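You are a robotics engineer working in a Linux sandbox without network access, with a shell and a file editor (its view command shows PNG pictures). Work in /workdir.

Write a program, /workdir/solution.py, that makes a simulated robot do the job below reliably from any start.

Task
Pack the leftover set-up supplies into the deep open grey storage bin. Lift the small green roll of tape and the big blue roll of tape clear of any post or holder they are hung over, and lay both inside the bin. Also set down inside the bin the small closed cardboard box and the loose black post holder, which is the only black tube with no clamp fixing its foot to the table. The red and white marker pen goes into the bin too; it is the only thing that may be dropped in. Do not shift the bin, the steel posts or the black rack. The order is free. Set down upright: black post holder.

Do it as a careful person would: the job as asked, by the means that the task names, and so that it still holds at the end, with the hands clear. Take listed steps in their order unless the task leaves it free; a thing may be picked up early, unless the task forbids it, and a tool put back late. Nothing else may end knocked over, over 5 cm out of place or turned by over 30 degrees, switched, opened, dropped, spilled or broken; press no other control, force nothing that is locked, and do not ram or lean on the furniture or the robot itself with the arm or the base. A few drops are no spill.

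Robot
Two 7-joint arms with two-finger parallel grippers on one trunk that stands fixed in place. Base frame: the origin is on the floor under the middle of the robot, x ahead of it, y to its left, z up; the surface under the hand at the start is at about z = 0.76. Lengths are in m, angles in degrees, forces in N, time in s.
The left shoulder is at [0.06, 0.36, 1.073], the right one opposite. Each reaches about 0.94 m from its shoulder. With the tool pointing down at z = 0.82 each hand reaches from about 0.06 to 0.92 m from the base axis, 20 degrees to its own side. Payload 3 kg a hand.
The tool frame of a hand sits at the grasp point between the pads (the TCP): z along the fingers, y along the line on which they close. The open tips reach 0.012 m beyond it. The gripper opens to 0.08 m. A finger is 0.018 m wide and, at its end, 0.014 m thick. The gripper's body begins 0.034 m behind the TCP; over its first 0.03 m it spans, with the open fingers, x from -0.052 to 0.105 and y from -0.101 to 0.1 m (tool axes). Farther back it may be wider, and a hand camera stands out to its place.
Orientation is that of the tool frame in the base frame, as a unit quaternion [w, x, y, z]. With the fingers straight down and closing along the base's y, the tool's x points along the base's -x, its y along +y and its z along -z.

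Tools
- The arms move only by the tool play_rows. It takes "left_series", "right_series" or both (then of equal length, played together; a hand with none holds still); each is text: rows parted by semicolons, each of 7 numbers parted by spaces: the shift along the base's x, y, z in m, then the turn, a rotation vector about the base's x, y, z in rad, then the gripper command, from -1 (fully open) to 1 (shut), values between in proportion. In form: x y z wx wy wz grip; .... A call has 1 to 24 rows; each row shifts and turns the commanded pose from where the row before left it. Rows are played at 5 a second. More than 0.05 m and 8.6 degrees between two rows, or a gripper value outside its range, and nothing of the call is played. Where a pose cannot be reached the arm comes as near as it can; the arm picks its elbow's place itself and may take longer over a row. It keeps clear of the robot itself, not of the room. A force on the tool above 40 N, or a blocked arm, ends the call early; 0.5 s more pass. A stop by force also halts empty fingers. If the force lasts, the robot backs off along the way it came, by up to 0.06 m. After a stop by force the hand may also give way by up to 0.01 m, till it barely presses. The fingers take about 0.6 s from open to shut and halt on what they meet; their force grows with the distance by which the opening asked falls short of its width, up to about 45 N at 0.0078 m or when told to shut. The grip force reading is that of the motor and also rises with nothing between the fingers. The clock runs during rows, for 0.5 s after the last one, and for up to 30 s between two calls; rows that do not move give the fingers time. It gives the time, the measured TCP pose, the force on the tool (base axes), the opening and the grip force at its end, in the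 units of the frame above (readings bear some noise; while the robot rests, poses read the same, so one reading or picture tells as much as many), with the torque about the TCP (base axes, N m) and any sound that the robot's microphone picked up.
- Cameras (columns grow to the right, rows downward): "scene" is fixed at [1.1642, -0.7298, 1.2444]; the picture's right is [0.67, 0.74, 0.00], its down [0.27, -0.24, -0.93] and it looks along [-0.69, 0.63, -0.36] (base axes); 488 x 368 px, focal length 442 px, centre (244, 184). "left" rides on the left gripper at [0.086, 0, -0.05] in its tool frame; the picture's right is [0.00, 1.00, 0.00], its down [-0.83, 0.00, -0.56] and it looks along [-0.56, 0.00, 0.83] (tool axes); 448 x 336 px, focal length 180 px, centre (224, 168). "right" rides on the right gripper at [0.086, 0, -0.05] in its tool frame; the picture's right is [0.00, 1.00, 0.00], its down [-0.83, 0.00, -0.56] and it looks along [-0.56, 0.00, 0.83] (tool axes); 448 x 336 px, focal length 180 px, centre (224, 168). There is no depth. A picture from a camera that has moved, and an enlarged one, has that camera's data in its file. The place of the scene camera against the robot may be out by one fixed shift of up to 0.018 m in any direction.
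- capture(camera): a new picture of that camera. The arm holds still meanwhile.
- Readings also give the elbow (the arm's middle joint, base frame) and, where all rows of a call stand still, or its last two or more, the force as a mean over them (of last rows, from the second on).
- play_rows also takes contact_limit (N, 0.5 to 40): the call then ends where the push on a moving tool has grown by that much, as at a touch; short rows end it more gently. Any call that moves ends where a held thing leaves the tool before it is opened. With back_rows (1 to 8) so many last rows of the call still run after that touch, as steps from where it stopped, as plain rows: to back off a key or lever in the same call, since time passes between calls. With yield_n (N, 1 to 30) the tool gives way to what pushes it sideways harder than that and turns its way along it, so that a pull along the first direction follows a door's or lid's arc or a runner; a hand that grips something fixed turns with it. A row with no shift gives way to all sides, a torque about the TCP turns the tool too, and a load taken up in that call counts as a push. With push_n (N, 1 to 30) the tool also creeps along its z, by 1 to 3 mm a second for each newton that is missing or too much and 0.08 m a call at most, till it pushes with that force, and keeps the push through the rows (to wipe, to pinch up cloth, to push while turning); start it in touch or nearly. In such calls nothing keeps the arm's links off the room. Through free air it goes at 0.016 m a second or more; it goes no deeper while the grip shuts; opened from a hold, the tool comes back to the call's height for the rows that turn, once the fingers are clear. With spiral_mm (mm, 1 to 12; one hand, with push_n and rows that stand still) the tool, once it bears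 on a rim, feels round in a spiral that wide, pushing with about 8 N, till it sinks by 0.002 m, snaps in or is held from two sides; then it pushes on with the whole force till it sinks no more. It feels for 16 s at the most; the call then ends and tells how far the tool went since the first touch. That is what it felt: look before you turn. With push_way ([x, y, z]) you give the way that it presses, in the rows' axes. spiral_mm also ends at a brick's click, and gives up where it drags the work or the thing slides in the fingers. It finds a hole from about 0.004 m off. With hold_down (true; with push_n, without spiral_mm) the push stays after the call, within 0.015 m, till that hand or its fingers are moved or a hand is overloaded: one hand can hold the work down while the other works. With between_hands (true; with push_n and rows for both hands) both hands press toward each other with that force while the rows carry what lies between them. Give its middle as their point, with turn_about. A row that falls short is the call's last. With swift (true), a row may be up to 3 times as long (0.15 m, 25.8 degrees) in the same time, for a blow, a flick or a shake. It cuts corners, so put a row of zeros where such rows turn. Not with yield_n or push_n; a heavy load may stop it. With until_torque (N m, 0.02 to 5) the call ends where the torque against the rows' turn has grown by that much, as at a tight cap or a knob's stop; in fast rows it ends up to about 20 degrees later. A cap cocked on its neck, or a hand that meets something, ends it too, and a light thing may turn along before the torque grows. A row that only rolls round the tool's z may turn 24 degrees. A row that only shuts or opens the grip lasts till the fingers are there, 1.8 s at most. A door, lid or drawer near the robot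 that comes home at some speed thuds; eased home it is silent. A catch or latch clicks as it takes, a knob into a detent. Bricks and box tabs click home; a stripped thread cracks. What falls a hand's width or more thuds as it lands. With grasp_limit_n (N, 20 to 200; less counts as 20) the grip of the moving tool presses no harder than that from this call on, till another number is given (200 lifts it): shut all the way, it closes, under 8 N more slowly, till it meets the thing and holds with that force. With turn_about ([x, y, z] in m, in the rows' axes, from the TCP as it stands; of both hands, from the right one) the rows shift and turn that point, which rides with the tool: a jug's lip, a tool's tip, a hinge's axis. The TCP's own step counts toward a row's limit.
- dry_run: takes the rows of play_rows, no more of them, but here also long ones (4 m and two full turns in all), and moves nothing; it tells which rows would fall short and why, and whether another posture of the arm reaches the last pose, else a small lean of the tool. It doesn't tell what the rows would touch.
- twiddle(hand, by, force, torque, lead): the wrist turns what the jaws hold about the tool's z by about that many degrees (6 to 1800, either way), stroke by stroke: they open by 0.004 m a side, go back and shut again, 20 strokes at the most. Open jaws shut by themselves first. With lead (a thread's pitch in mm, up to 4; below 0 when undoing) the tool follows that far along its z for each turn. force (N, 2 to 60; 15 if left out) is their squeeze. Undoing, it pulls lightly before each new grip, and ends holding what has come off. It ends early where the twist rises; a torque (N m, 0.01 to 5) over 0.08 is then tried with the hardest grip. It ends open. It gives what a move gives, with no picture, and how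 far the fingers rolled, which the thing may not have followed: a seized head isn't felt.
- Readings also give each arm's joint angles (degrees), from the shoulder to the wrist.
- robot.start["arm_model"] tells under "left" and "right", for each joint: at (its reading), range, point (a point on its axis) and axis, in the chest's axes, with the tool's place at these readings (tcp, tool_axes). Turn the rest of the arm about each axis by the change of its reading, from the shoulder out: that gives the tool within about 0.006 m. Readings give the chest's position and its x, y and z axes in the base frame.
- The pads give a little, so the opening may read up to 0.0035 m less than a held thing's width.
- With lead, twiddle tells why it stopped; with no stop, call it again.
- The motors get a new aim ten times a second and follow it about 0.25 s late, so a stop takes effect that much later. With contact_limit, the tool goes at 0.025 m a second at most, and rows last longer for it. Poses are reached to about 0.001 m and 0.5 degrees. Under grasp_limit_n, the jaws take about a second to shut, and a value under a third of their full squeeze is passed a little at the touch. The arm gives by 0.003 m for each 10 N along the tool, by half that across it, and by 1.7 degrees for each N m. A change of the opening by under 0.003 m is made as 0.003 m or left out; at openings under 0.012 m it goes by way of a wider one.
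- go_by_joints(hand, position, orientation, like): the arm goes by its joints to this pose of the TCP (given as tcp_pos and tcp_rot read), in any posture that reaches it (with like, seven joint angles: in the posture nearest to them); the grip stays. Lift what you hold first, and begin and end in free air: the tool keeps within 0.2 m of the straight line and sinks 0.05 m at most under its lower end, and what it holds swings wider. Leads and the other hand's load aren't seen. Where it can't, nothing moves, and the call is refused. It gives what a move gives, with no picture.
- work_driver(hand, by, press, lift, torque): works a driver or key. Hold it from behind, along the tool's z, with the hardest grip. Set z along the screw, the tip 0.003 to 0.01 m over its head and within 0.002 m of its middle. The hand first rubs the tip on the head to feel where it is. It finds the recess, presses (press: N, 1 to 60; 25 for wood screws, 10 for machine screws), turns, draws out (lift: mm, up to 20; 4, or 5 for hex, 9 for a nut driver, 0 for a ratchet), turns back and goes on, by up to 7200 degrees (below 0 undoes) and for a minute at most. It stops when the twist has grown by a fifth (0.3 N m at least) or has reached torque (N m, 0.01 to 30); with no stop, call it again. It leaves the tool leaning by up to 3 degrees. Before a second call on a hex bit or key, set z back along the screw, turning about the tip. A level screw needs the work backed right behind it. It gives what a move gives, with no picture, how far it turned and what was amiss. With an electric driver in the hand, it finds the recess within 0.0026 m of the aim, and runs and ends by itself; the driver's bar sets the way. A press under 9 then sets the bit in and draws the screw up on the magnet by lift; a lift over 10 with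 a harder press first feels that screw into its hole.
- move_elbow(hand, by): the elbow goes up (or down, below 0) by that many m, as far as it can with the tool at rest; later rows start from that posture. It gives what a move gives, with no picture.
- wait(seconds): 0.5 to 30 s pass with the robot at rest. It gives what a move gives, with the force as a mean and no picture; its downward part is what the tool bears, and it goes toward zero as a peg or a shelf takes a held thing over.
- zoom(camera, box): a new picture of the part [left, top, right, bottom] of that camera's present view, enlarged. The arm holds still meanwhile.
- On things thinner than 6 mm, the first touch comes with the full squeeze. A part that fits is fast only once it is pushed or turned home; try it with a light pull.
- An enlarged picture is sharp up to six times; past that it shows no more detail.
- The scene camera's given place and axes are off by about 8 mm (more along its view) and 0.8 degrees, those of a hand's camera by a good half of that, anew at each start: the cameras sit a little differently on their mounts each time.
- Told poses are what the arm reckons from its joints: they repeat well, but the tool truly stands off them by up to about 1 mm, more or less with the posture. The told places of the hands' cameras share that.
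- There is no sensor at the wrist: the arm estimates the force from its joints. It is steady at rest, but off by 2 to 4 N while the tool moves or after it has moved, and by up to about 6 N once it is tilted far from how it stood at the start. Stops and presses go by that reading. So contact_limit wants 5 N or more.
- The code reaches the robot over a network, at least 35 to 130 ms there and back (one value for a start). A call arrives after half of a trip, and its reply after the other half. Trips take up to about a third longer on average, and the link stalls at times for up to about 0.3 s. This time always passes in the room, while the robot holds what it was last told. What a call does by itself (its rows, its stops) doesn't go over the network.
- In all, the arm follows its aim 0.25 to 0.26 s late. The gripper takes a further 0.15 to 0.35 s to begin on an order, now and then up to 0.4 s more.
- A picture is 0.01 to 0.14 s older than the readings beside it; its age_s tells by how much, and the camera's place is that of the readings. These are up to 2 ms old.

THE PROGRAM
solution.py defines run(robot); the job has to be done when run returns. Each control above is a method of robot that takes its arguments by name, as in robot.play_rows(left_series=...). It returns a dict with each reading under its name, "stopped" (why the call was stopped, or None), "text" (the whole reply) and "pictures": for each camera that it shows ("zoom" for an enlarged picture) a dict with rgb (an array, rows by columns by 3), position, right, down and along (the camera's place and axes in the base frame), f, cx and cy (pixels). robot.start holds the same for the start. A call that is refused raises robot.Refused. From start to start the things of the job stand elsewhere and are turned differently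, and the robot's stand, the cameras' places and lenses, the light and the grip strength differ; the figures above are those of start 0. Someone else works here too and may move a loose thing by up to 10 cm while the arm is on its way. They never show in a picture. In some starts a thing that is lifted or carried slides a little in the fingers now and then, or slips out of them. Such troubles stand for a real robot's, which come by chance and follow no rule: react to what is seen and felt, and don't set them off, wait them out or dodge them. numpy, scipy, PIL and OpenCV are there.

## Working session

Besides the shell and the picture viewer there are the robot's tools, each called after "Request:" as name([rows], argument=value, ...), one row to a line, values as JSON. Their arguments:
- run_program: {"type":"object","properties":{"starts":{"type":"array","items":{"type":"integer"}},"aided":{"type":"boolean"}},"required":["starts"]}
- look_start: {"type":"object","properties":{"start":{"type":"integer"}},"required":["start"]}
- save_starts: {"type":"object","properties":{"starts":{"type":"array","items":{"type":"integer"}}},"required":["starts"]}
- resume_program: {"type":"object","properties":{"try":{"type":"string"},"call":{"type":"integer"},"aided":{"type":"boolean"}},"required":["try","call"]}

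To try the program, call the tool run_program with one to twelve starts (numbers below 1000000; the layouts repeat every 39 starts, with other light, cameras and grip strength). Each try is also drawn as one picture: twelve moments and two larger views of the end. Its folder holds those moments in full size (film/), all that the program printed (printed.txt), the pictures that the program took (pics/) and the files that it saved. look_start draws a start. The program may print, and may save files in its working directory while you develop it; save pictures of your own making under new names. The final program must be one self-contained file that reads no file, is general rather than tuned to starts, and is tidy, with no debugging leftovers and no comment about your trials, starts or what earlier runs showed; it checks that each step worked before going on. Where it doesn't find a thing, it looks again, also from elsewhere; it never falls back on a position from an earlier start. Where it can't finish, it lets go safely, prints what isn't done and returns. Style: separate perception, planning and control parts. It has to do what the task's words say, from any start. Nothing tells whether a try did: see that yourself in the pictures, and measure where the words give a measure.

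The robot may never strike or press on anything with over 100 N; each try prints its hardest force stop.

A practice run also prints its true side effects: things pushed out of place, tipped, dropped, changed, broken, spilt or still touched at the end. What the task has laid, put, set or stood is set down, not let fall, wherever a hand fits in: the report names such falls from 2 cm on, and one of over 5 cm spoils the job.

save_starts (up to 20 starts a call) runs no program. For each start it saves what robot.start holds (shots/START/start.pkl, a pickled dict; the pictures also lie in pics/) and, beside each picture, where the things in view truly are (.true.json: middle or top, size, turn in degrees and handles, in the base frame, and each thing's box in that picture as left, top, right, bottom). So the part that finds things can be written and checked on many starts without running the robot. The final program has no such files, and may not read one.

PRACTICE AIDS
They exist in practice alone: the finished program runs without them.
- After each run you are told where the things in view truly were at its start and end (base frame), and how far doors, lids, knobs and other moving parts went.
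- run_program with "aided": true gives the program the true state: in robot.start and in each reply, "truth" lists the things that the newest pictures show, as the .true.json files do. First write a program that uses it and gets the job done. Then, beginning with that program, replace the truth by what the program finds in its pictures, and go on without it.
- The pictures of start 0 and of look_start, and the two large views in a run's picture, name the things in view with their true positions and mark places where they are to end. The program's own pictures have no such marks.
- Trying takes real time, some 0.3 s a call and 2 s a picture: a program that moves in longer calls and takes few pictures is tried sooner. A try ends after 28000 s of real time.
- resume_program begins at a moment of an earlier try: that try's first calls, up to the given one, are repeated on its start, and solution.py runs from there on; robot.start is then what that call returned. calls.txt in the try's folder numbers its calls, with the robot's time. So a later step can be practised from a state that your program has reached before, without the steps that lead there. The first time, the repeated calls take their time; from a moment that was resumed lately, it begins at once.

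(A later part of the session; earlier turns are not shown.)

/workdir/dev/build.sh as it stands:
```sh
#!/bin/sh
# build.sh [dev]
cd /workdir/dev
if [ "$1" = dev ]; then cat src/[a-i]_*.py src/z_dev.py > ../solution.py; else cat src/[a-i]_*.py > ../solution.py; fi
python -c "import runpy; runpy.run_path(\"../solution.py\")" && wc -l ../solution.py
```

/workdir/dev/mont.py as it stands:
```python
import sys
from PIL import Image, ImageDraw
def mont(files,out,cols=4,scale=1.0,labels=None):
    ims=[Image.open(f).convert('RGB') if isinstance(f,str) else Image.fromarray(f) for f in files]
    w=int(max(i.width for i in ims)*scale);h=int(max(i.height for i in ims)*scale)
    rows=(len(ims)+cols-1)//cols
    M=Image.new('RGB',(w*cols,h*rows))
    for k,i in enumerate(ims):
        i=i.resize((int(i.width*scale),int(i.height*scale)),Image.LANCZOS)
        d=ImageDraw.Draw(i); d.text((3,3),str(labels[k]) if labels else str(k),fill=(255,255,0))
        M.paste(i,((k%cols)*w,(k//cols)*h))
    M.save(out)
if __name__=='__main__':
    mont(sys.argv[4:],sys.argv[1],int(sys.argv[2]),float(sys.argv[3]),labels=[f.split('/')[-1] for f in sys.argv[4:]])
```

View /workdir/dev/v/m.png

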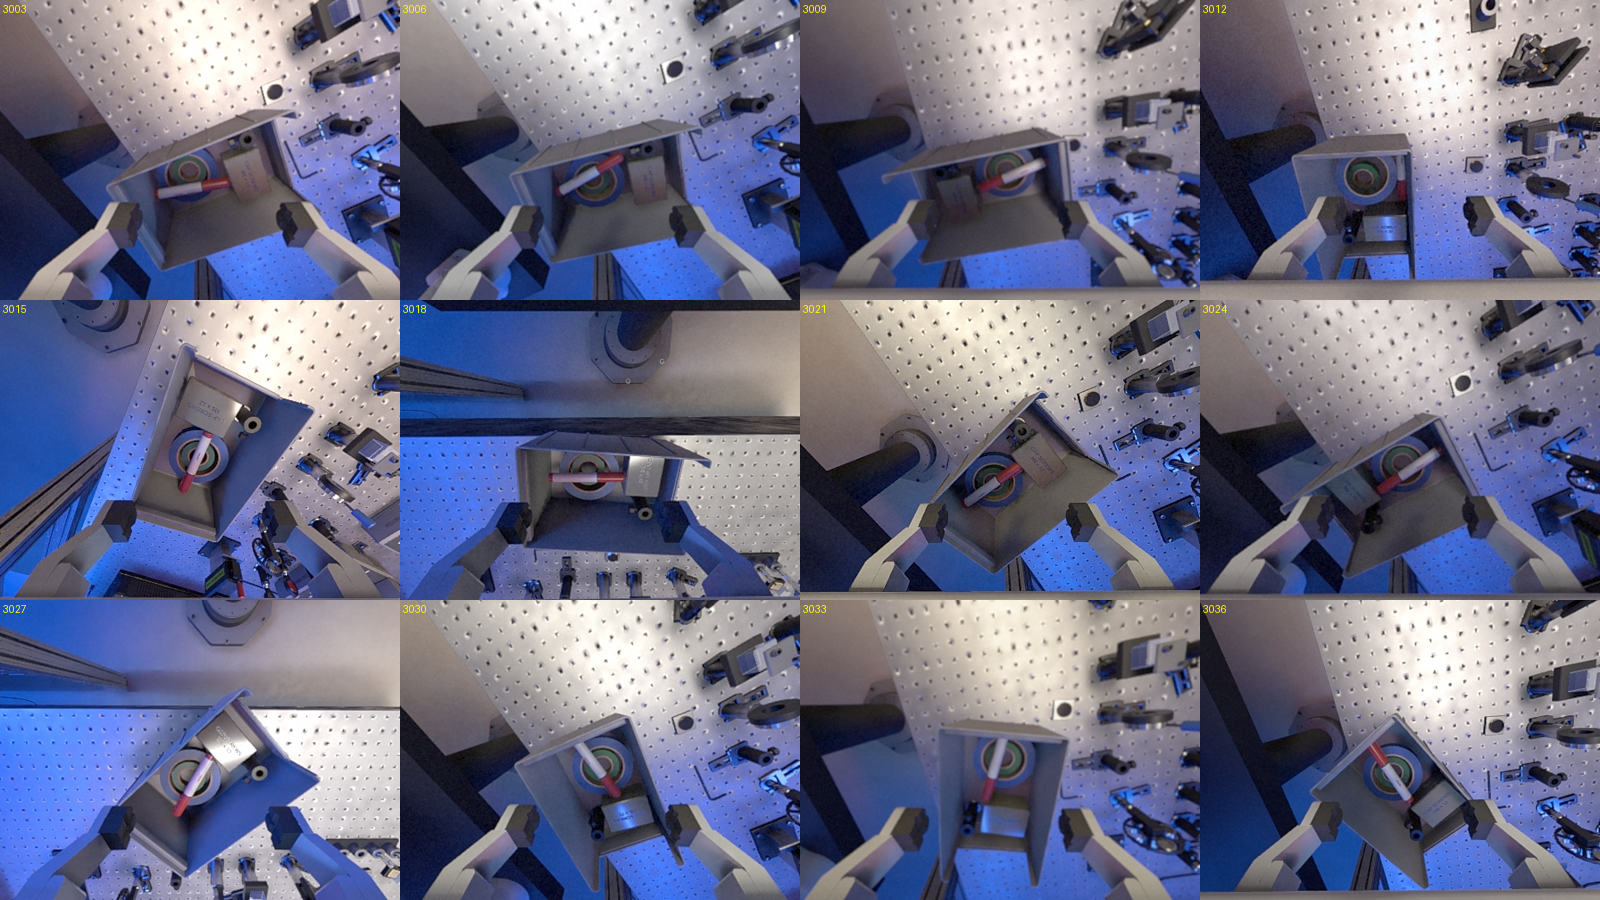

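Request:
run_program(starts=[3004,3007,3010,3013,3016,3019,3022,3025,3028,3031,3037,3040], aided=false)

```text
start 3004: the program ran to its end; ended at 474 s after 288 calls; force stops 0; side effects: none; picture: runs/052_start3004/film.png
truly, at the start (base frame, m): masking tape middle [0.52, 0.083, 0.772], turned -90.0 degrees; parts bin top [0.482, -0.167, 0.764], turned -162.0 degrees; short screw box middle [0.426, -0.465, 0.785], turned 137.0 degrees; insulating tape middle [0.66, 0.285, 0.784], turned -90.0 degrees; tall post holder middle [0.515, 0.1, 0.795], turned -90.0 degrees; marker pen middle [0.541, 0.356, 0.769], turned -95.0 degrees; parts bin middle [0.482, -0.167, 0.822], turned -162.0 degrees; upper mirror knob middle [0.667, 0.068, 0.862], turned to 0.0 degrees (shut 0.0, open 120.0); long optical post middle [0.66, 0.279, 0.803], turned -90.0 degrees; beam shutter middle [0.71, -0.392, 0.865], slid to 0.0 (shut 0.0, open 0.025); short optical post middle [0.66, 0.24, 0.791], turned -90.0 degrees; lower mirror knob middle [0.691, 0.092, 0.828], turned to 0.0 degrees (shut 0.0, open 120.0); filter wheel middle [0.734, -0.318, 0.845], turned to 0.0 degrees (shut 0.0, open 270.0); post rack middle [0.66, 0.22, 0.773], turned -90.0 degrees; medium optical post middle [0.75, 0.17, 0.79], turned -90.0 degrees; freshly glued mirror middle [0.75, 0.25, 0.768], turned -80.0 degrees
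truly, at the end (base frame, m): masking tape middle [0.485, -0.202, 0.776], turned -74.0 degrees; parts bin top [0.482, -0.167, 0.764], turned -162.0 degrees; short screw box middle [0.481, -0.106, 0.789], turned 12.0 degrees; insulating tape middle [0.485, -0.204, 0.773], turned -136.0 degrees; tall post holder middle [0.421, -0.121, 0.799], turned -154.0 degrees; marker pen middle [0.614, 0.298, 0.77], turned -81.0 degrees; parts bin middle [0.482, -0.167, 0.822], turned -162.0 degrees
truly, parts that move: upper mirror knob turns from 0 (shut) to 120 (open) degrees: 0 at the start, 0 to 0 on the way, 0 at the end; beam shutter slides from 0 (shut) to 25 (open) mm: 0 at the start, 0 to 0 on the way, 0 at the end; lower mirror knob turns from 0 (shut) to 120 (open) degrees: 0 at the start, 0 to 0 on the way, 0 at the end; filter wheel turns from 0 (shut) to 270 (open) degrees: 0 at the start, 0 to 0 on the way, 0 at the end; waveplate lever turns from 0 (shut) to 46 (open) degrees: -0 at the start, -0 to -0 on the way, -0 at the end; laser key switch turns from 0 (shut) to 90 (open) degrees: 0 at the start, 0 to 0 on the way, 0 at the end; meter hold button slides from 0 (shut) to 4 (open) mm: -0 at the start, -0 to -0 on the way, -0 at the end
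marker pen: it is not to be seen where it was
Not done: marker pen

start 3007: the program ran to its end; ended at 584 s after 334 calls; force stops 0; side effects: none; picture: runs/052_start3007/film.png
truly, at the start (base frame, m): masking tape middle [0.72, 0.083, 0.772], turned -90.0 degrees; parts bin top [0.646, -0.163, 0.764], turned -10.0 degrees; short screw box middle [0.707, -0.364, 0.785], turned 70.0 degrees; insulating tape middle [0.86, 0.285, 0.784], turned -90.0 degrees; tall post holder middle [0.715, 0.1, 0.795], turned -90.0 degrees; marker pen middle [0.841, 0.423, 0.769], turned 149.0 degrees; parts bin middle [0.646, -0.163, 0.822], turned -10.0 degrees
truly, at the end (base frame, m): masking tape middle [0.662, -0.119, 0.787], turned 14.0 degrees; parts bin top [0.646, -0.162, 0.764], turned -10.0 degrees; short screw box middle [0.618, -0.207, 0.789], turned -10.0 degrees; insulating tape middle [0.666, -0.127, 0.773], turned -26.0 degrees; tall post holder middle [0.679, -0.231, 0.799], turned -4.0 degrees; marker pen middle [0.614, -0.109, 0.803], turned 97.0 degrees; parts bin middle [0.646, -0.162, 0.822], turned -10.0 degrees
truly, parts that move: upper mirror knob turns from 0 (shut) to 120 (open) degrees: 0 at the start, 0 to 0 on the way, 0 at the end; lower mirror knob turns from 0 (shut) to 120 (open) degrees: 0 at the start, 0 to 0 on the way, 0 at the end; waveplate lever turns from 0 (shut) to 46 (open) degrees: -0 at the start, -0 to -0 on the way, -0 at the end; filter wheel turns from 0 (shut) to 270 (open) degrees: 0 at the start, 0 to 0 on the way, 0 at the end; beam shutter slides from 0 (shut) to 25 (open) mm: 0 at the start, 0 to 0 on the way, 0 at the end; pump button slides from 0 (shut) to 4 (open) mm: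 -0 at the start, -0 to -0 on the way, -0 at the end; pump line valve knob turns from 0 (shut) to 90 (open) degrees: 0 at the start, 0 to 0 on the way, 0 at the end
Everything is in the bin.

start 3010: the program ran to its end; ended at 621 s after 379 calls; force stops 0; side effects: none; picture: runs/052_start3010/film.png
truly, at the start (base frame, m): masking tape middle [0.57, 0.183, 0.772], turned -90.0 degrees; parts bin top [0.507, -0.043, 0.764], turned -112.0 degrees; short screw box middle [0.538, -0.358, 0.785], turned -90.0 degrees; insulating tape middle [0.71, 0.385, 0.784], turned -90.0 degrees; tall post holder middle [0.566, 0.2, 0.795], turned -90.0 degrees; marker pen middle [0.435, 0.583, 0.769], turned 53.0 degrees; parts bin middle [0.507, -0.043, 0.822], turned -112.0 degrees; beam shutter middle [0.76, -0.292, 0.865], slid to 0.0 (shut 0.0, open 0.025); upper mirror knob middle [0.717, 0.168, 0.862], turned to 0.0 degrees (shut 0.0, open 120.0); filter wheel middle [0.784, -0.218, 0.845], turned to 0.0 degrees (shut 0.0, open 270.0); lower mirror knob middle [0.741, 0.192, 0.828], turned to 0.0 degrees (shut 0.0, open 120.0); waveplate lever middle [0.764, -0.029, 0.854], turned to -0.0 degrees (shut 0.0, open 46.0); short optical post middle [0.71, 0.34, 0.791], turned -90.0 degrees; long optical post middle [0.71, 0.379, 0.803], turned -90.0 degrees; post rack middle [0.71, 0.32, 0.773], turned -90.0 degrees; hex key middle [0.685, -0.14, 0.762], turned -90.0 degrees
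truly, at the end (base frame, m): masking tape middle [0.542, -0.047, 0.776], turned 129.0 degrees; parts bin top [0.507, -0.043, 0.764], turned -112.0 degrees; short screw box middle [0.445, -0.04, 0.789], turned -110.0 degrees; insulating tape middle [0.546, -0.049, 0.773], turned 55.0 degrees; tall post holder middle [0.468, 0.022, 0.799], turned -99.0 degrees; marker pen middle [0.552, -0.043, 0.799], turned -16.0 degrees; parts bin middle [0.507, -0.043, 0.822], turned -112.0 degrees
truly, parts that move: beam shutter slides from 0 (shut) to 25 (open) mm: 0 at the start, 0 to 0 on the way, 0 at the end; upper mirror knob turns from 0 (shut) to 120 (open) degrees: 0 at the start, 0 to 0 on the way, 0 at the end; filter wheel turns from 0 (shut) to 270 (open) degrees: 0 at the start, 0 to 0 on the way, 0 at the end; lower mirror knob turns from 0 (shut) to 120 (open) degrees: 0 at the start, 0 to 0 on the way, 0 at the end; waveplate lever turns from 0 (shut) to 46 (open) degrees: -0 at the start, -0 to -0 on the way, -0 at the end; meter hold button slides from 0 (shut) to 4 (open) mm: -0 at the start, -0 to -0 on the way, -0 at the end; pump laser shutter slides from 0 (shut) to 40 (open) mm: 40 at the start, 40 to 40 on the way, 40 at the end
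box: it is not to be seen where it was
marker pen: stopped in row 13 (left hand): the held thing left the tool; the commanded pose is now the measured one
Everything is in the bin.

start 3013: the program ran to its end; ended at 760 s after 434 calls; force stops 0; side effects: none; picture: runs/052_start3013/film.png
truly, at the start (base frame, m): masking tape middle [0.62, 0.183, 0.772], turned -90.0 degrees; parts bin top [0.578, -0.107, 0.764], turned 17.0 degrees; short screw box middle [0.634, -0.309, 0.785], turned -70.0 degrees; insulating tape middle [0.76, 0.385, 0.784], turned -90.0 degrees; tall post holder middle [0.616, 0.2, 0.795], turned -90.0 degrees; marker pen middle [0.584, 0.492, 0.769], turned 8.0 degrees; parts bin middle [0.578, -0.107, 0.822], turned 17.0 degrees; beam shutter middle [0.81, -0.292, 0.865], slid to 0.0 (shut 0.0, open 0.025); filter wheel middle [0.834, -0.218, 0.845], turned to 0.0 degrees (shut 0.0, open 270.0); waveplate lever middle [0.814, -0.029, 0.854], turned to -0.0 degrees (shut 0.0, open 46.0); hex key middle [0.735, -0.14, 0.762], turned -90.0 degrees; cured mirror middle [0.733, 0.0, 0.768], turned -98.0 degrees; upper mirror knob middle [0.767, 0.168, 0.862], turned to 0.0 degrees (shut 0.0, open 120.0); beam block on its post middle [0.97, -0.21, 0.825], turned 0.0 degrees; red filter on its post middle [0.97, -0.285, 0.822], turned 0.0 degrees; lower mirror knob middle [0.791, 0.192, 0.828], turned to 0.0 degrees (shut 0.0, open 120.0)
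truly, at the end (base frame, m): masking tape middle [0.563, -0.073, 0.776], turned -102.0 degrees; parts bin top [0.578, -0.107, 0.764], turned 17.0 degrees; short screw box middle [0.574, -0.167, 0.789], turned -165.0 degrees; insulating tape middle [0.562, -0.071, 0.773], turned -167.0 degrees; tall post holder middle [0.64, -0.152, 0.799], turned 26.0 degrees; marker pen middle [0.565, -0.062, 0.799], turned -98.0 degrees; parts bin middle [0.578, -0.107, 0.822], turned 17.0 degrees
truly, parts that move: beam shutter slides from 0 (shut) to 25 (open) mm: 0 at the start, 0 to 0 on the way, 0 at the end; filter wheel turns from 0 (shut) to 270 (open) degrees: 0 at the start, 0 to 0 on the way, 0 at the end; waveplate lever turns from 0 (shut) to 46 (open) degrees: -0 at the start, -0 to -0 on the way, -0 at the end; upper mirror knob turns from 0 (shut) to 120 (open) degrees: 0 at the start, 0 to 0 on the way, 0 at the end; lower mirror knob turns from 0 (shut) to 120 (open) degrees: 0 at the start, 0 to 0 on the way, 0 at the end
box: stopped in row 9 (right hand): the held thing left the tool; the commanded pose is now the measured one
box: stopped in row 8 (right hand): the held thing left the tool; the commanded pose is now the measured one
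box: stopped in row 6 (right hand): the held thing left the tool; the commanded pose is now the measured one
box: stopped in row 4 (right hand): the held thing left the tool; the commanded pose is now the measured one
marker pen: stopped in row 3 (left hand): the held thing left the tool; the commanded pose is now the measured one
marker pen: stopped (left hand): the held thing left the tool; the commanded pose is now the measured one
Everything is in the bin.

start 3016: the program ran to its end; ended at 548 s after 317 calls; force stops 0; side effects: none; picture: runs/052_start3016/film.png
truly, at the start (base frame, m): masking tape middle [0.67, 0.133, 0.772], turned -90.0 degrees; parts bin top [0.612, -0.127, 0.764], turned -153.0 degrees; short screw box middle [0.539, -0.392, 0.785], turned 16.0 degrees; insulating tape middle [0.81, 0.335, 0.784], turned -90.0 degrees; tall post holder middle [0.665, 0.15, 0.795], turned -90.0 degrees; marker pen middle [0.653, 0.463, 0.769], turned 105.0 degrees; parts bin middle [0.612, -0.127, 0.822], turned -153.0 degrees; beam shutter middle [0.86, -0.342, 0.865], slid to 0.0 (shut 0.0, open 0.025); filter wheel middle [0.884, -0.268, 0.845], turned to 0.0 degrees (shut 0.0, open 270.0); hex key middle [0.785, -0.19, 0.762], turned -90.0 degrees; upper mirror knob middle [0.817, 0.118, 0.862], turned to 0.0 degrees (shut 0.0, open 120.0); waveplate lever middle [0.864, -0.079, 0.854], turned to -0.0 degrees (shut 0.0, open 46.0); long optical post middle [0.81, 0.329, 0.803], turned -90.0 degrees; short optical post middle [0.81, 0.29, 0.791], turned -90.0 degrees
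truly, at the end (base frame, m): masking tape middle [0.62, -0.162, 0.776], turned 177.0 degrees; parts bin top [0.612, -0.127, 0.764], turned -153.0 degrees; short screw box middle [0.567, -0.084, 0.789], turned 22.0 degrees; insulating tape middle [0.623, -0.164, 0.773], turned -140.0 degrees; tall post holder middle [0.624, -0.051, 0.799], turned -140.0 degrees; marker pen middle [0.631, -0.163, 0.797], turned -64.0 degrees; parts bin middle [0.612, -0.127, 0.822], turned -153.0 degrees
truly, parts that move: beam shutter slides from 0 (shut) to 25 (open) mm: 0 at the start, 0 to 0 on the way, 0 at the end; filter wheel turns from 0 (shut) to 270 (open) degrees: 0 at the start, 0 to 0 on the way, 0 at the end; upper mirror knob turns from 0 (shut) to 120 (open) degrees: 0 at the start, 0 to 0 on the way, 0 at the end; waveplate lever turns from 0 (shut) to 46 (open) degrees: -0 at the start, -0 to -0 on the way, -0 at the end; lower mirror knob turns from 0 (shut) to 120 (open) degrees: 0 at the start, 0 to 0 on the way, 0 at the end; pump laser shutter slides from 0 (shut) to 40 (open) mm: 40 at the start, 40 to 40 on the way, 40 at the end
box: stopped in row 6 (right hand): the held thing left the tool; the commanded pose is now the measured one
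marker pen: stopped (left hand): the held thing left the tool; the commanded pose is now the measured one
Everything is in the bin.

start 3019: the program ran to its end; ended at 447 s after 262 calls; force stops 0; side effects: none; picture: runs/052_start3019/film.png
truly, at the start (base frame, m): masking tape middle [0.67, 0.233, 0.772], turned -90.0 degrees; parts bin top [0.595, -0.034, 0.764], turned 103.0 degrees; short screw box middle [0.524, -0.208, 0.785], turned -87.0 degrees; insulating tape middle [0.81, 0.435, 0.784], turned -90.0 degrees; tall post holder middle [0.666, 0.25, 0.795], turned -90.0 degrees; marker pen middle [0.59, 0.394, 0.769], turned 177.0 degrees; parts bin middle [0.595, -0.034, 0.822], turned 103.0 degrees; beam shutter middle [0.86, -0.242, 0.865], slid to 0.0 (shut 0.0, open 0.025); upper mirror knob middle [0.817, 0.218, 0.862], turned to 0.0 degrees (shut 0.0, open 120.0); long optical post middle [0.81, 0.429, 0.803], turned -90.0 degrees; filter wheel middle [0.884, -0.168, 0.845], turned to 0.0 degrees (shut 0.0, open 270.0); short optical post middle [0.81, 0.39, 0.791], turned -90.0 degrees
truly, at the end (base frame, m): masking tape middle [0.552, -0.035, 0.776], turned -159.0 degrees; parts bin top [0.595, -0.034, 0.764], turned 103.0 degrees; short screw box middle [0.65, -0.041, 0.789], turned -77.0 degrees; insulating tape middle [0.55, -0.034, 0.773], turned 131.0 degrees; tall post holder middle [0.64, 0.024, 0.799], turned 112.0 degrees; marker pen middle [0.551, -0.049, 0.797], turned -5.0 degrees; parts bin middle [0.595, -0.034, 0.822], turned 103.0 degrees
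truly, parts that move: beam shutter slides from 0 (shut) to 25 (open) mm: 0 at the start, 0 to 0 on the way, 0 at the end; upper mirror knob turns from 0 (shut) to 120 (open) degrees: 0 at the start, 0 to 0 on the way, 0 at the end; filter wheel turns from 0 (shut) to 270 (open) degrees: 0 at the start, 0 to 0 on the way, 0 at the end; lower mirror knob turns from 0 (shut) to 120 (open) degrees: 0 at the start, 0 to 0 on the way, 0 at the end; waveplate lever turns from 0 (shut) to 46 (open) degrees: -0 at the start, -0 to -0 on the way, -0 at the end
Everything is in the bin.

start 3022: the program ran to its end; ended at 470 s after 274 calls; force stops 0; side effects: none; picture: runs/052_start3022/film.png
truly, at the start (base frame, m): masking tape middle [0.62, 0.033, 0.772], turned -90.0 degrees; parts bin top [0.553, -0.12, 0.764], turned 90.0 degrees; short screw box middle [0.635, -0.463, 0.785], turned 159.0 degrees; insulating tape middle [0.76, 0.235, 0.784], turned -90.0 degrees; tall post holder middle [0.615, 0.05, 0.795], turned -90.0 degrees; marker pen middle [0.517, 0.185, 0.769], turned -13.0 degrees; parts bin middle [0.553, -0.12, 0.822], turned 90.0 degrees; beam shutter middle [0.81, -0.442, 0.865], slid to 0.0 (shut 0.0, open 0.025); filter wheel middle [0.834, -0.368, 0.845], turned to 0.0 degrees (shut 0.0, open 270.0); hex key middle [0.735, -0.29, 0.762], turned -90.0 degrees; waveplate lever middle [0.814, -0.178, 0.854], turned to -0.0 degrees (shut 0.0, open 46.0); long optical post middle [0.76, 0.229, 0.803], turned -90.0 degrees; short optical post middle [0.76, 0.19, 0.791], turned -90.0 degrees; cured mirror middle [0.733, -0.15, 0.768], turned -98.0 degrees; upper mirror knob middle [0.767, 0.018, 0.862], turned to 0.0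 degrees (shut 0.0, open 120.0); post rack middle [0.76, 0.17, 0.773], turned -90.0 degrees
truly, at the end (base frame, m): masking tape middle [0.523, -0.114, 0.776], turned -176.0 degrees; parts bin top [0.553, -0.12, 0.764], turned 90.0 degrees; short screw box middle [0.615, -0.14, 0.789], turned -93.0 degrees; insulating tape middle [0.521, -0.114, 0.773], turned 147.0 degrees; tall post holder middle [0.614, -0.077, 0.799], turned 103.0 degrees; marker pen middle [0.515, -0.108, 0.797], turned -164.0 degrees; parts bin middle [0.553, -0.12, 0.822], turned 90.0 degrees
truly, parts that move: beam shutter slides from 0 (shut) to 25 (open) mm: 0 at the start, 0 to 0 on the way, 0 at the end; filter wheel turns from 0 (shut) to 270 (open) degrees: 0 at the start, 0 to 0 on the way, 0 at the end; waveplate lever turns from 0 (shut) to 46 (open) degrees: -0 at the start, -0 to -0 on the way, -0 at the end; upper mirror knob turns from 0 (shut) to 120 (open) degrees: 0 at the start, 0 to 0 on the way, 0 at the end; lower mirror knob turns from 0 (shut) to 120 (open) degrees: 0 at the start, 0 to 0 on the way, 0 at the end; pump laser shutter slides from 0 (shut) to 40 (open) mm: 40 at the start, 40 to 40 on the way, 40 at the end
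Everything is in the bin.

start 3025: the program ran to its end; ended at 604 s after 355 calls; force stops 0; side effects: none; picture: runs/052_start3025/film.png
truly, at the start (base frame, m): masking tape middle [0.72, 0.133, 0.772], turned -90.0 degrees; parts bin top [0.643, -0.185, 0.764], turned 177.0 degrees; short screw box middle [0.639, -0.403, 0.785], turned -104.0 degrees; insulating tape middle [0.86, 0.335, 0.784], turned -90.0 degrees; tall post holder middle [0.715, 0.15, 0.795], turned -90.0 degrees; marker pen middle [0.742, 0.357, 0.769], turned 175.0 degrees; parts bin middle [0.643, -0.185, 0.822], turned 177.0 degrees; beam shutter middle [0.91, -0.342, 0.865], slid to 0.0 (shut 0.0, open 0.025)
truly, at the end (base frame, m): masking tape middle [0.633, -0.217, 0.776], turned 103.0 degrees; parts bin top [0.643, -0.185, 0.764], turned 177.0 degrees; short screw box middle [0.627, -0.122, 0.789], turned 173.0 degrees; insulating tape middle [0.634, -0.218, 0.773], turned 174.0 degrees; tall post holder middle [0.693, -0.123, 0.799], turned -171.0 degrees; marker pen middle [0.644, -0.229, 0.798], turned 101.0 degrees; parts bin middle [0.643, -0.185, 0.822], turned 177.0 degrees
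truly, parts that move: beam shutter slides from 0 (shut) to 25 (open) mm: 0 at the start, 0 to 0 on the way, 0 at the end; upper mirror knob turns from 0 (shut) to 120 (open) degrees: 0 at the start, 0 to 0 on the way, 0 at the end; lower mirror knob turns from 0 (shut) to 120 (open) degrees: 0 at the start, 0 to 0 on the way, 0 at the end; waveplate lever turns from 0 (shut) to 46 (open) degrees: -0 at the start, -0 to -0 on the way, -0 at the end; filter wheel turns from 0 (shut) to 270 (open) degrees: 0 at the start, 0 to 0 on the way, 0 at the end; curing box drawer slides from 0 (shut) to 135 (open) mm: 0 at the start, 0 to 0 on the way, 0 at the end; pump laser shutter slides from 0 (shut) to 40 (open) mm: 40 at the start, 40 to 40 on the way, 40 at the end
green tape: stopped in row 5 (left hand): the held thing left the tool; the commanded pose is now the measured one
box: stopped in row 12 (right hand): the held thing left the tool; the commanded pose is now the measured one
Everything is in the bin.

start 3028: the program ran to its end; ended at 579 s after 367 calls; force stops 0; side effects: none; picture: runs/052_start3028/film.png
truly, at the start (base frame, m): masking tape middle [0.52, 0.233, 0.772], turned -90.0 degrees; parts bin top [0.459, -0.003, 0.764], turned 125.0 degrees; short screw box middle [0.616, -0.233, 0.785], turned -84.0 degrees; insulating tape middle [0.66, 0.435, 0.784], turned -90.0 degrees; tall post holder middle [0.516, 0.25, 0.795], turned -90.0 degrees; marker pen middle [0.566, 0.459, 0.769], turned -74.0 degrees; parts bin middle [0.459, -0.003, 0.822], turned 125.0 degrees; upper mirror knob middle [0.667, 0.218, 0.862], turned to 0.0 degrees (shut 0.0, open 120.0); long optical post middle [0.66, 0.429, 0.803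], turned -90.0 degrees; short optical post middle [0.66, 0.39, 0.791], turned -90.0 degrees; lower mirror knob middle [0.691, 0.242, 0.828], turned to 0.0 degrees (shut 0.0, open 120.0); beam shutter middle [0.71, -0.242, 0.865], slid to 0.0 (shut 0.0, open 0.025); post rack middle [0.66, 0.37, 0.773], turned -90.0 degrees; waveplate lever middle [0.714, 0.021, 0.854], turned to -0.0 degrees (shut 0.0, open 46.0); filter wheel middle [0.734, -0.168, 0.845], turned to 0.0 degrees (shut 0.0, open 270.0); hex key middle [0.635, -0.09, 0.762], turned -90.0 degrees
truly, at the end (base frame, m): masking tape middle [0.428, -0.013, 0.776], turned -139.0 degrees; parts bin top [0.459, -0.003, 0.764], turned 125.0 degrees; short screw box middle [0.523, 0.018, 0.789], turned -54.0 degrees; insulating tape middle [0.427, -0.016, 0.773], turned 154.0 degrees; tall post holder middle [0.482, 0.07, 0.799], turned 129.0 degrees; marker pen middle [0.43, -0.024, 0.798], turned 34.0 degrees; parts bin middle [0.459, -0.003, 0.822], turned 125.0 degrees
truly, parts that move: upper mirror knob turns from 0 (shut) to 120 (open) degrees: 0 at the start, 0 to 0 on the way, 0 at the end; lower mirror knob turns from 0 (shut) to 120 (open) degrees: 0 at the start, 0 to 0 on the way, 0 at the end; beam shutter slides from 0 (shut) to 25 (open) mm: 0 at the start, 0 to 0 on the way, 0 at the end; waveplate lever turns from 0 (shut) to 46 (open) degrees: -0 at the start, -0 to -0 on the way, -0 at the end; filter wheel turns from 0 (shut) to 270 (open) degrees: 0 at the start, 0 to 0 on the way, 0 at the end; laser key switch turns from 0 (shut) to 90 (open) degrees: 0 at the start, 0 to 0 on the way, 0 at the end; emission button slides from 0 (shut) to 4 (open) mm: -0 at the start, -0 to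 -0 on the way, -0 at the end; pump laser shutter slides from 0 (shut) to 40 (open) mm: 40 at the start, 40 to 40 on the way, 40 at the end
Everything is in the bin.

start 3031: the program ran to its end; ended at 450 s after 260 calls; force stops 0; side effects: none; picture: runs/052_start3031/film.png
truly, at the start (base frame, m): masking tape middle [0.67, 0.233, 0.772], turned -90.0 degrees; parts bin top [0.586, -0.049, 0.764], turned -168.0 degrees; short screw box middle [0.7, -0.28, 0.785], turned 111.0 degrees; insulating tape middle [0.81, 0.435, 0.784], turned -90.0 degrees; tall post holder middle [0.666, 0.25, 0.795], turned -90.0 degrees; marker pen middle [0.61, 0.414, 0.769], turned -84.0 degrees; parts bin middle [0.586, -0.049, 0.822], turned -168.0 degrees; beam shutter middle [0.86, -0.242, 0.865], slid to 0.0 (shut 0.0, open 0.025); filter wheel middle [0.884, -0.168, 0.845], turned to 0.0 degrees (shut 0.0, open 270.0); upper mirror knob middle [0.817, 0.218, 0.862], turned to 0.0 degrees (shut 0.0, open 120.0); long optical post middle [0.81, 0.429, 0.803], turned -90.0 degrees; hex key middle [0.785, -0.09, 0.762], turned -90.0 degrees; short optical post middle [0.81, 0.39, 0.791], turned -90.0 degrees; waveplate lever middle [0.864, 0.021, 0.854], turned to -0.0 degrees (shut 0.0, open 46.0); post rack middle [0.81, 0.37, 0.773], turned -90.0 degrees; lower mirror knob middle [0.841, 0.242, 0.828], turned to 0.0 degrees (shut 0.0, open 120.0)
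truly, at the end (base frame, m): masking tape middle [0.586, -0.081, 0.776], turned -66.0 degrees; parts bin top [0.586, -0.049, 0.764], turned -168.0 degrees; short screw box middle [0.553, 0.008, 0.789], turned 12.0 degrees; insulating tape middle [0.586, -0.083, 0.773], turned -140.0 degrees; tall post holder middle [0.615, 0.022, 0.799], turned -165.0 degrees; marker pen middle [0.593, -0.084, 0.798], turned -71.0 degrees; parts bin middle [0.586, -0.049, 0.822], turned -168.0 degrees
truly, parts that move: beam shutter slides from 0 (shut) to 25 (open) mm: 0 at the start, 0 to 0 on the way, 0 at the end; filter wheel turns from 0 (shut) to 270 (open) degrees: 0 at the start, 0 to 0 on the way, 0 at the end; upper mirror knob turns from 0 (shut) to 120 (open) degrees: 0 at the start, 0 to 0 on the way, 0 at the end; waveplate lever turns from 0 (shut) to 46 (open) degrees: -0 at the start, -0 to -0 on the way, -0 at the end; lower mirror knob turns from 0 (shut) to 120 (open) degrees: 0 at the start, 0 to 0 on the way, 0 at the end
Everything is in the bin.

start 3037: the program ran to its end; ended at 450 s after 264 calls; force stops 0; side effects: none; picture: runs/052_start3037/film.png
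truly, at the start (base frame, m): masking tape middle [0.67, 0.083, 0.772], turned -90.0 degrees; parts bin top [0.598, -0.177, 0.764], turned -166.0 degrees; short screw box middle [0.578, -0.389, 0.785], turned -26.0 degrees; insulating tape middle [0.81, 0.285, 0.784], turned -90.0 degrees; tall post holder middle [0.665, 0.1, 0.795], turned -90.0 degrees; marker pen middle [0.549, 0.245, 0.769], turned 119.0 degrees; parts bin middle [0.598, -0.177, 0.822], turned -166.0 degrees; upper mirror knob middle [0.817, 0.068, 0.862], turned to 0.0 degrees (shut 0.0, open 120.0); lower mirror knob middle [0.841, 0.092, 0.828], turned to 0.0 degrees (shut 0.0, open 120.0); long optical post middle [0.81, 0.279, 0.803], turned -90.0 degrees; short optical post middle [0.81, 0.24, 0.791], turned -90.0 degrees; post rack middle [0.81, 0.22, 0.773], turned -90.0 degrees; medium optical post middle [0.9, 0.17, 0.79], turned -90.0 degrees; freshly glued mirror middle [0.9, 0.25, 0.768], turned -80.0 degrees; waveplate lever middle [0.864, -0.128, 0.854], turned to -0.0 degrees (shut 0.0, open 46.0)
truly, at the end (base frame, m): masking tape middle [0.601, -0.218, 0.776], turned 162.0 degrees; parts bin top [0.598, -0.177, 0.764], turned -166.0 degrees; short screw box middle [0.564, -0.13, 0.789], turned 14.0 degrees; insulating tape middle [0.599, -0.215, 0.773], turned -152.0 degrees; tall post holder middle [0.626, -0.104, 0.799], turned -154.0 degrees; marker pen middle [0.615, -0.218, 0.799], turned -63.0 degrees; parts bin middle [0.598, -0.177, 0.822], turned -166.0 degrees
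truly, parts that move: upper mirror knob turns from 0 (shut) to 120 (open) degrees: 0 at the start, 0 to 0 on the way, 0 at the end; lower mirror knob turns from 0 (shut) to 120 (open) degrees: 0 at the start, 0 to 0 on the way, 0 at the end; waveplate lever turns from 0 (shut) to 46 (open) degrees: -0 at the start, -0 to -0 on the way, -0 at the end; filter wheel turns from 0 (shut) to 270 (open) degrees: 0 at the start, 0 to 0 on the way, 0 at the end; beam shutter slides from 0 (shut) to 25 (open) mm: 0 at the start, 0 to 0 on the way, 0 at the end; pump laser shutter slides from 0 (shut) to 40 (open) mm: 40 at the start, 40 to 40 on the way, 40 at the end
Everything is in the bin.

start 3040: the program ran to its end; ended at 570 s after 323 calls; force stops 0; side effects: none; picture: runs/052_start3040/film.png
truly, at the start (base frame, m): masking tape middle [0.62, 0.133, 0.772], turned -90.0 degrees; parts bin top [0.606, -0.164, 0.764], turned 9.0 degrees; short screw box middle [0.577, -0.418, 0.785], turned 125.0 degrees; insulating tape middle [0.76, 0.335, 0.784], turned -90.0 degrees; tall post holder middle [0.615, 0.15, 0.795], turned -90.0 degrees; marker pen middle [0.484, 0.532, 0.769], turned -61.0 degrees; parts bin middle [0.606, -0.164, 0.822], turned 9.0 degrees; beam shutter middle [0.81, -0.342, 0.865], slid to 0.0 (shut 0.0, open 0.025); filter wheel middle [0.834, -0.268, 0.845], turned to 0.0 degrees (shut 0.0, open 270.0); waveplate lever middle [0.814, -0.079, 0.854], turned to -0.0 degrees (shut 0.0, open 46.0); hex key middle [0.735, -0.19, 0.762], turned -90.0 degrees; cured mirror middle [0.733, -0.05, 0.768], turned -98.0 degrees; beam block on its post middle [0.97, -0.26, 0.825], turned 0.0 degrees; upper mirror knob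 middle [0.767, 0.118, 0.862], turned to 0.0 degrees (shut 0.0, open 120.0); red filter on its post middle [0.97, -0.335, 0.822], turned 0.0 degrees; long optical post middle [0.76, 0.329, 0.803], turned -90.0 degrees
truly, at the end (base frame, m): masking tape middle [0.611, -0.132, 0.776], turned 107.0 degrees; parts bin top [0.606, -0.164, 0.764], turned 9.0 degrees; short screw box middle [0.599, -0.224, 0.789], turned -180.0 degrees; insulating tape middle [0.61, -0.131, 0.773], turned 14.0 degrees; tall post holder middle [0.662, -0.219, 0.799], turned 11.0 degrees; marker pen middle [0.578, -0.122, 0.797], turned -102.0 degrees; parts bin middle [0.606, -0.164, 0.822], turned 9.0 degrees
truly, parts that move: beam shutter slides from 0 (shut) to 25 (open) mm: 0 at the start, 0 to 0 on the way, 0 at the end; filter wheel turns from 0 (shut) to 270 (open) degrees: 0 at the start, 0 to 0 on the way, 0 at the end; waveplate lever turns from 0 (shut) to 46 (open) degrees: -0 at the start, -0 to -0 on the way, -0 at the end; upper mirror knob turns from 0 (shut) to 120 (open) degrees: 0 at the start, 0 to 0 on the way, 0 at the end; lower mirror knob turns from 0 (shut) to 120 (open) degrees: 0 at the start, 0 to 0 on the way, 0 at the end; pump laser shutter slides from 0 (shut) to 40 (open) mm: 40 at the start, 40 to 40 on the way, 40 at the end
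blue tape: it is not to be seen where it was
Everything is in the bin.
```

```bash
cd /workdir/dev; tail -32 ../runs/052_start3004/calls.txt | tr '\n' ';'; ls ../runs/052_start3004/pics/*.png | tail -9; python mont.py v/m.png 3 1.0 $(ls ../runs/052_start3004/pics/*.png | tail -9)
```

```text
257 424.5 s play_rows;258 429.7 s play_rows;259 429.8 s capture;260 431.7 s play_rows;261 434.0 s play_rows;262 435.6 s play_rows;263 437.1 s go_by_joints;264 437.2 s capture;265 439.6 s go_by_joints;266 441.7 s go_by_joints;267 441.8 s capture;268 443.5 s go_by_joints;269 445.3 s go_by_joints;270 445.4 s capture;271 449.2 s go_by_joints;272 449.2 s capture;273 451.6 s go_by_joints;274 451.7 s capture;275 454.1 s go_by_joints;276 457.4 s go_by_joints;277 457.4 s capture;278 459.9 s go_by_joints;279 460.0 s capture;280 462.8 s go_by_joints;281 465.2 s go_by_joints;282 465.3 s capture;283 467.0 s go_by_joints;284 468.6 s go_by_joints;285 468.7 s capture;286 471.0 s go_by_joints;287 472.4 s go_by_joints;288 474.1 s go_by_joints;../runs/052_start3004/pics/301_left.png
../runs/052_start3004/pics/304_left.png
../runs/052_start3004/pics/307_left.png
../runs/052_start3004/pics/309_left.png
../runs/052_start3004/pics/311_left.png
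../runs/052_start3004/pics/315_left.png
../runs/052_start3004/pics/317_left.png
../runs/052_start3004/pics/320_left.png
../runs/052_start3004/pics/323_left.png
```

View /workdir/dev/v/m.png

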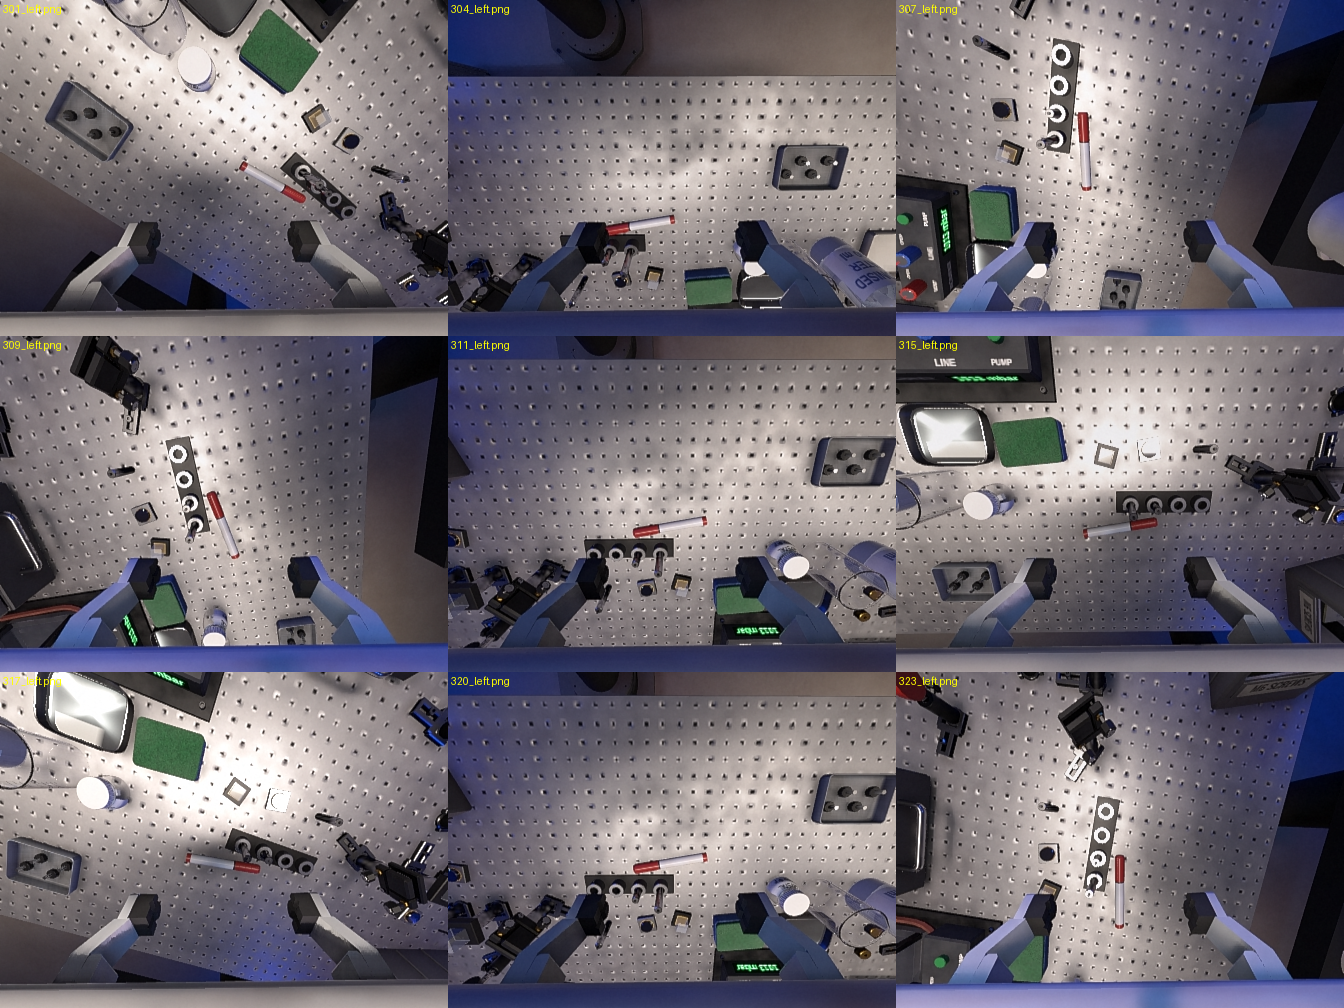

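```bash
cd /workdir/dev; ./build.sh dev
```

```text
1977 ../solution.py
```

Request:
run_program(starts=[3004], aided=true)

```text
start 3004: the program ran to its end; ended at 522 s after 317 calls; force stops 0; side effects: none; picture: runs/053_start3004/film.png
truly, at the start (base frame, m): masking tape middle [0.52, 0.083, 0.772], turned -90.0 degrees; parts bin top [0.482, -0.167, 0.764], turned -162.0 degrees; short screw box middle [0.426, -0.465, 0.785], turned 137.0 degrees; insulating tape middle [0.66, 0.285, 0.784], turned -90.0 degrees; tall post holder middle [0.515, 0.1, 0.795], turned -90.0 degrees; marker pen middle [0.541, 0.356, 0.769], turned -95.0 degrees; parts bin middle [0.482, -0.167, 0.822], turned -162.0 degrees; upper mirror knob middle [0.667, 0.068, 0.862], turned to 0.0 degrees (shut 0.0, open 120.0); long optical post middle [0.66, 0.279, 0.803], turned -90.0 degrees; beam shutter middle [0.71, -0.392, 0.865], slid to 0.0 (shut 0.0, open 0.025); short optical post middle [0.66, 0.24, 0.791], turned -90.0 degrees; lower mirror knob middle [0.691, 0.092, 0.828], turned to 0.0 degrees (shut 0.0, open 120.0); filter wheel middle [0.734, -0.318, 0.845], turned to 0.0 degrees (shut 0.0, open 270.0); post rack middle [0.66, 0.22, 0.773], turned -90.0 degrees; medium optical post middle [0.75, 0.17, 0.79], turned -90.0 degrees; freshly glued mirror middle [0.75, 0.25, 0.768], turned -80.0 degrees
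truly, at the end (base frame, m): masking tape middle [0.49, -0.196, 0.776], turned -65.0 degrees; parts bin top [0.482, -0.167, 0.764], turned -162.0 degrees; short screw box middle [0.479, -0.103, 0.789], turned -165.0 degrees; insulating tape middle [0.489, -0.197, 0.773], turned -93.0 degrees; tall post holder middle [0.422, -0.122, 0.799], turned -155.0 degrees; marker pen middle [0.478, -0.209, 0.798], turned 99.0 degrees; parts bin middle [0.482, -0.167, 0.822], turned -162.0 degrees
truly, parts that move: upper mirror knob turns from 0 (shut) to 120 (open) degrees: 0 at the start, 0 to 0 on the way, 0 at the end; beam shutter slides from 0 (shut) to 25 (open) mm: 0 at the start, 0 to 0 on the way, 0 at the end; lower mirror knob turns from 0 (shut) to 120 (open) degrees: 0 at the start, 0 to 0 on the way, 0 at the end; filter wheel turns from 0 (shut) to 270 (open) degrees: 0 at the start, 0 to 0 on the way, 0 at the end; waveplate lever turns from 0 (shut) to 46 (open) degrees: -0 at the start, -0 to -0 on the way, -0 at the end; laser key switch turns from 0 (shut) to 90 (open) degrees: 0 at the start, 0 to 0 on the way, 0 at the end; meter hold button slides from 0 (shut) to 4 (open) mm: -0 at the start, -0 to -0 on the way, -0 at the end
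marker pen: it is not to be seen where it was
Everything is in the bin.
```

```bash
cd /workdir/dev; cp final_v7.py ../solution.py; grep -v "search\|confirm\|as was asked" ../runs/053_start3004/log.txt | tail -12 | cut -c1-170
```

```text
[244 398s  57c] SETTLED box [53, 54, 55] 1.24 [-0.016, -0.062, 0.029] err [0.4, -0.2, -0.0] yaw 0.3 tilt 2/0 doubts []
[255 418s  59c] PICK marker pen left 3.7  [0.542, 0.358, 0.013] [-96.0, -1.0, 0.0] w 0.0166 op 0.037
[260 428s  59c] PRINT marker pen: it is not to be seen where it was
[271 443s  61c]    SEEK marker pen [60, 61, 62] 1.16 [0.591, 0.316, 0.009] err [1.1, 1.3, -1.2] yaw 0.3 tilt 0/36
[279 455s  62c] PICK marker pen left 5.8  [0.59, 0.317, 0.015] [95.0, 26.0, 0.0] w 0.0166 op 0.037
[290 476s  63c]    shut 0.0158 34.3
[295 484s  63c]    in_hand marker pen 68 1.06/1.06 moved [1.1, -1.5, -0.6] [0.0, 5.0, 1.0] gap 0.0158 err [2.3, 0.7, -0.9] yaw -0.1 tilt 7/36
[295 484s  63c] PLACE marker pen 3.3 tool [-0.0, 0.036, 0.099] [85.0, 12.0, 0.0] rest [0.0, 0.038, 0.062] fall 30 over 46
[299 490s  64c]    in_hand marker pen 69 1.00/0.98 moved [2.2, 1.2, 0.9] [-1.0, 2.0, -1.0] gap 0.0158 err [0.1, 0.7, -1.0] yaw -0.0 tilt 8/38
[313 512s  67c] SETTLED marker pen [70, 71, 72] 1.12 [0.016, 0.039, 0.038] err [1.7, 0.8, -0.3] yaw -0.2 tilt 1/162 doubts []
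[317 522s  67c] PRINT Everything is in the bin.
[317 522s  67c] end q1max 39.6
```

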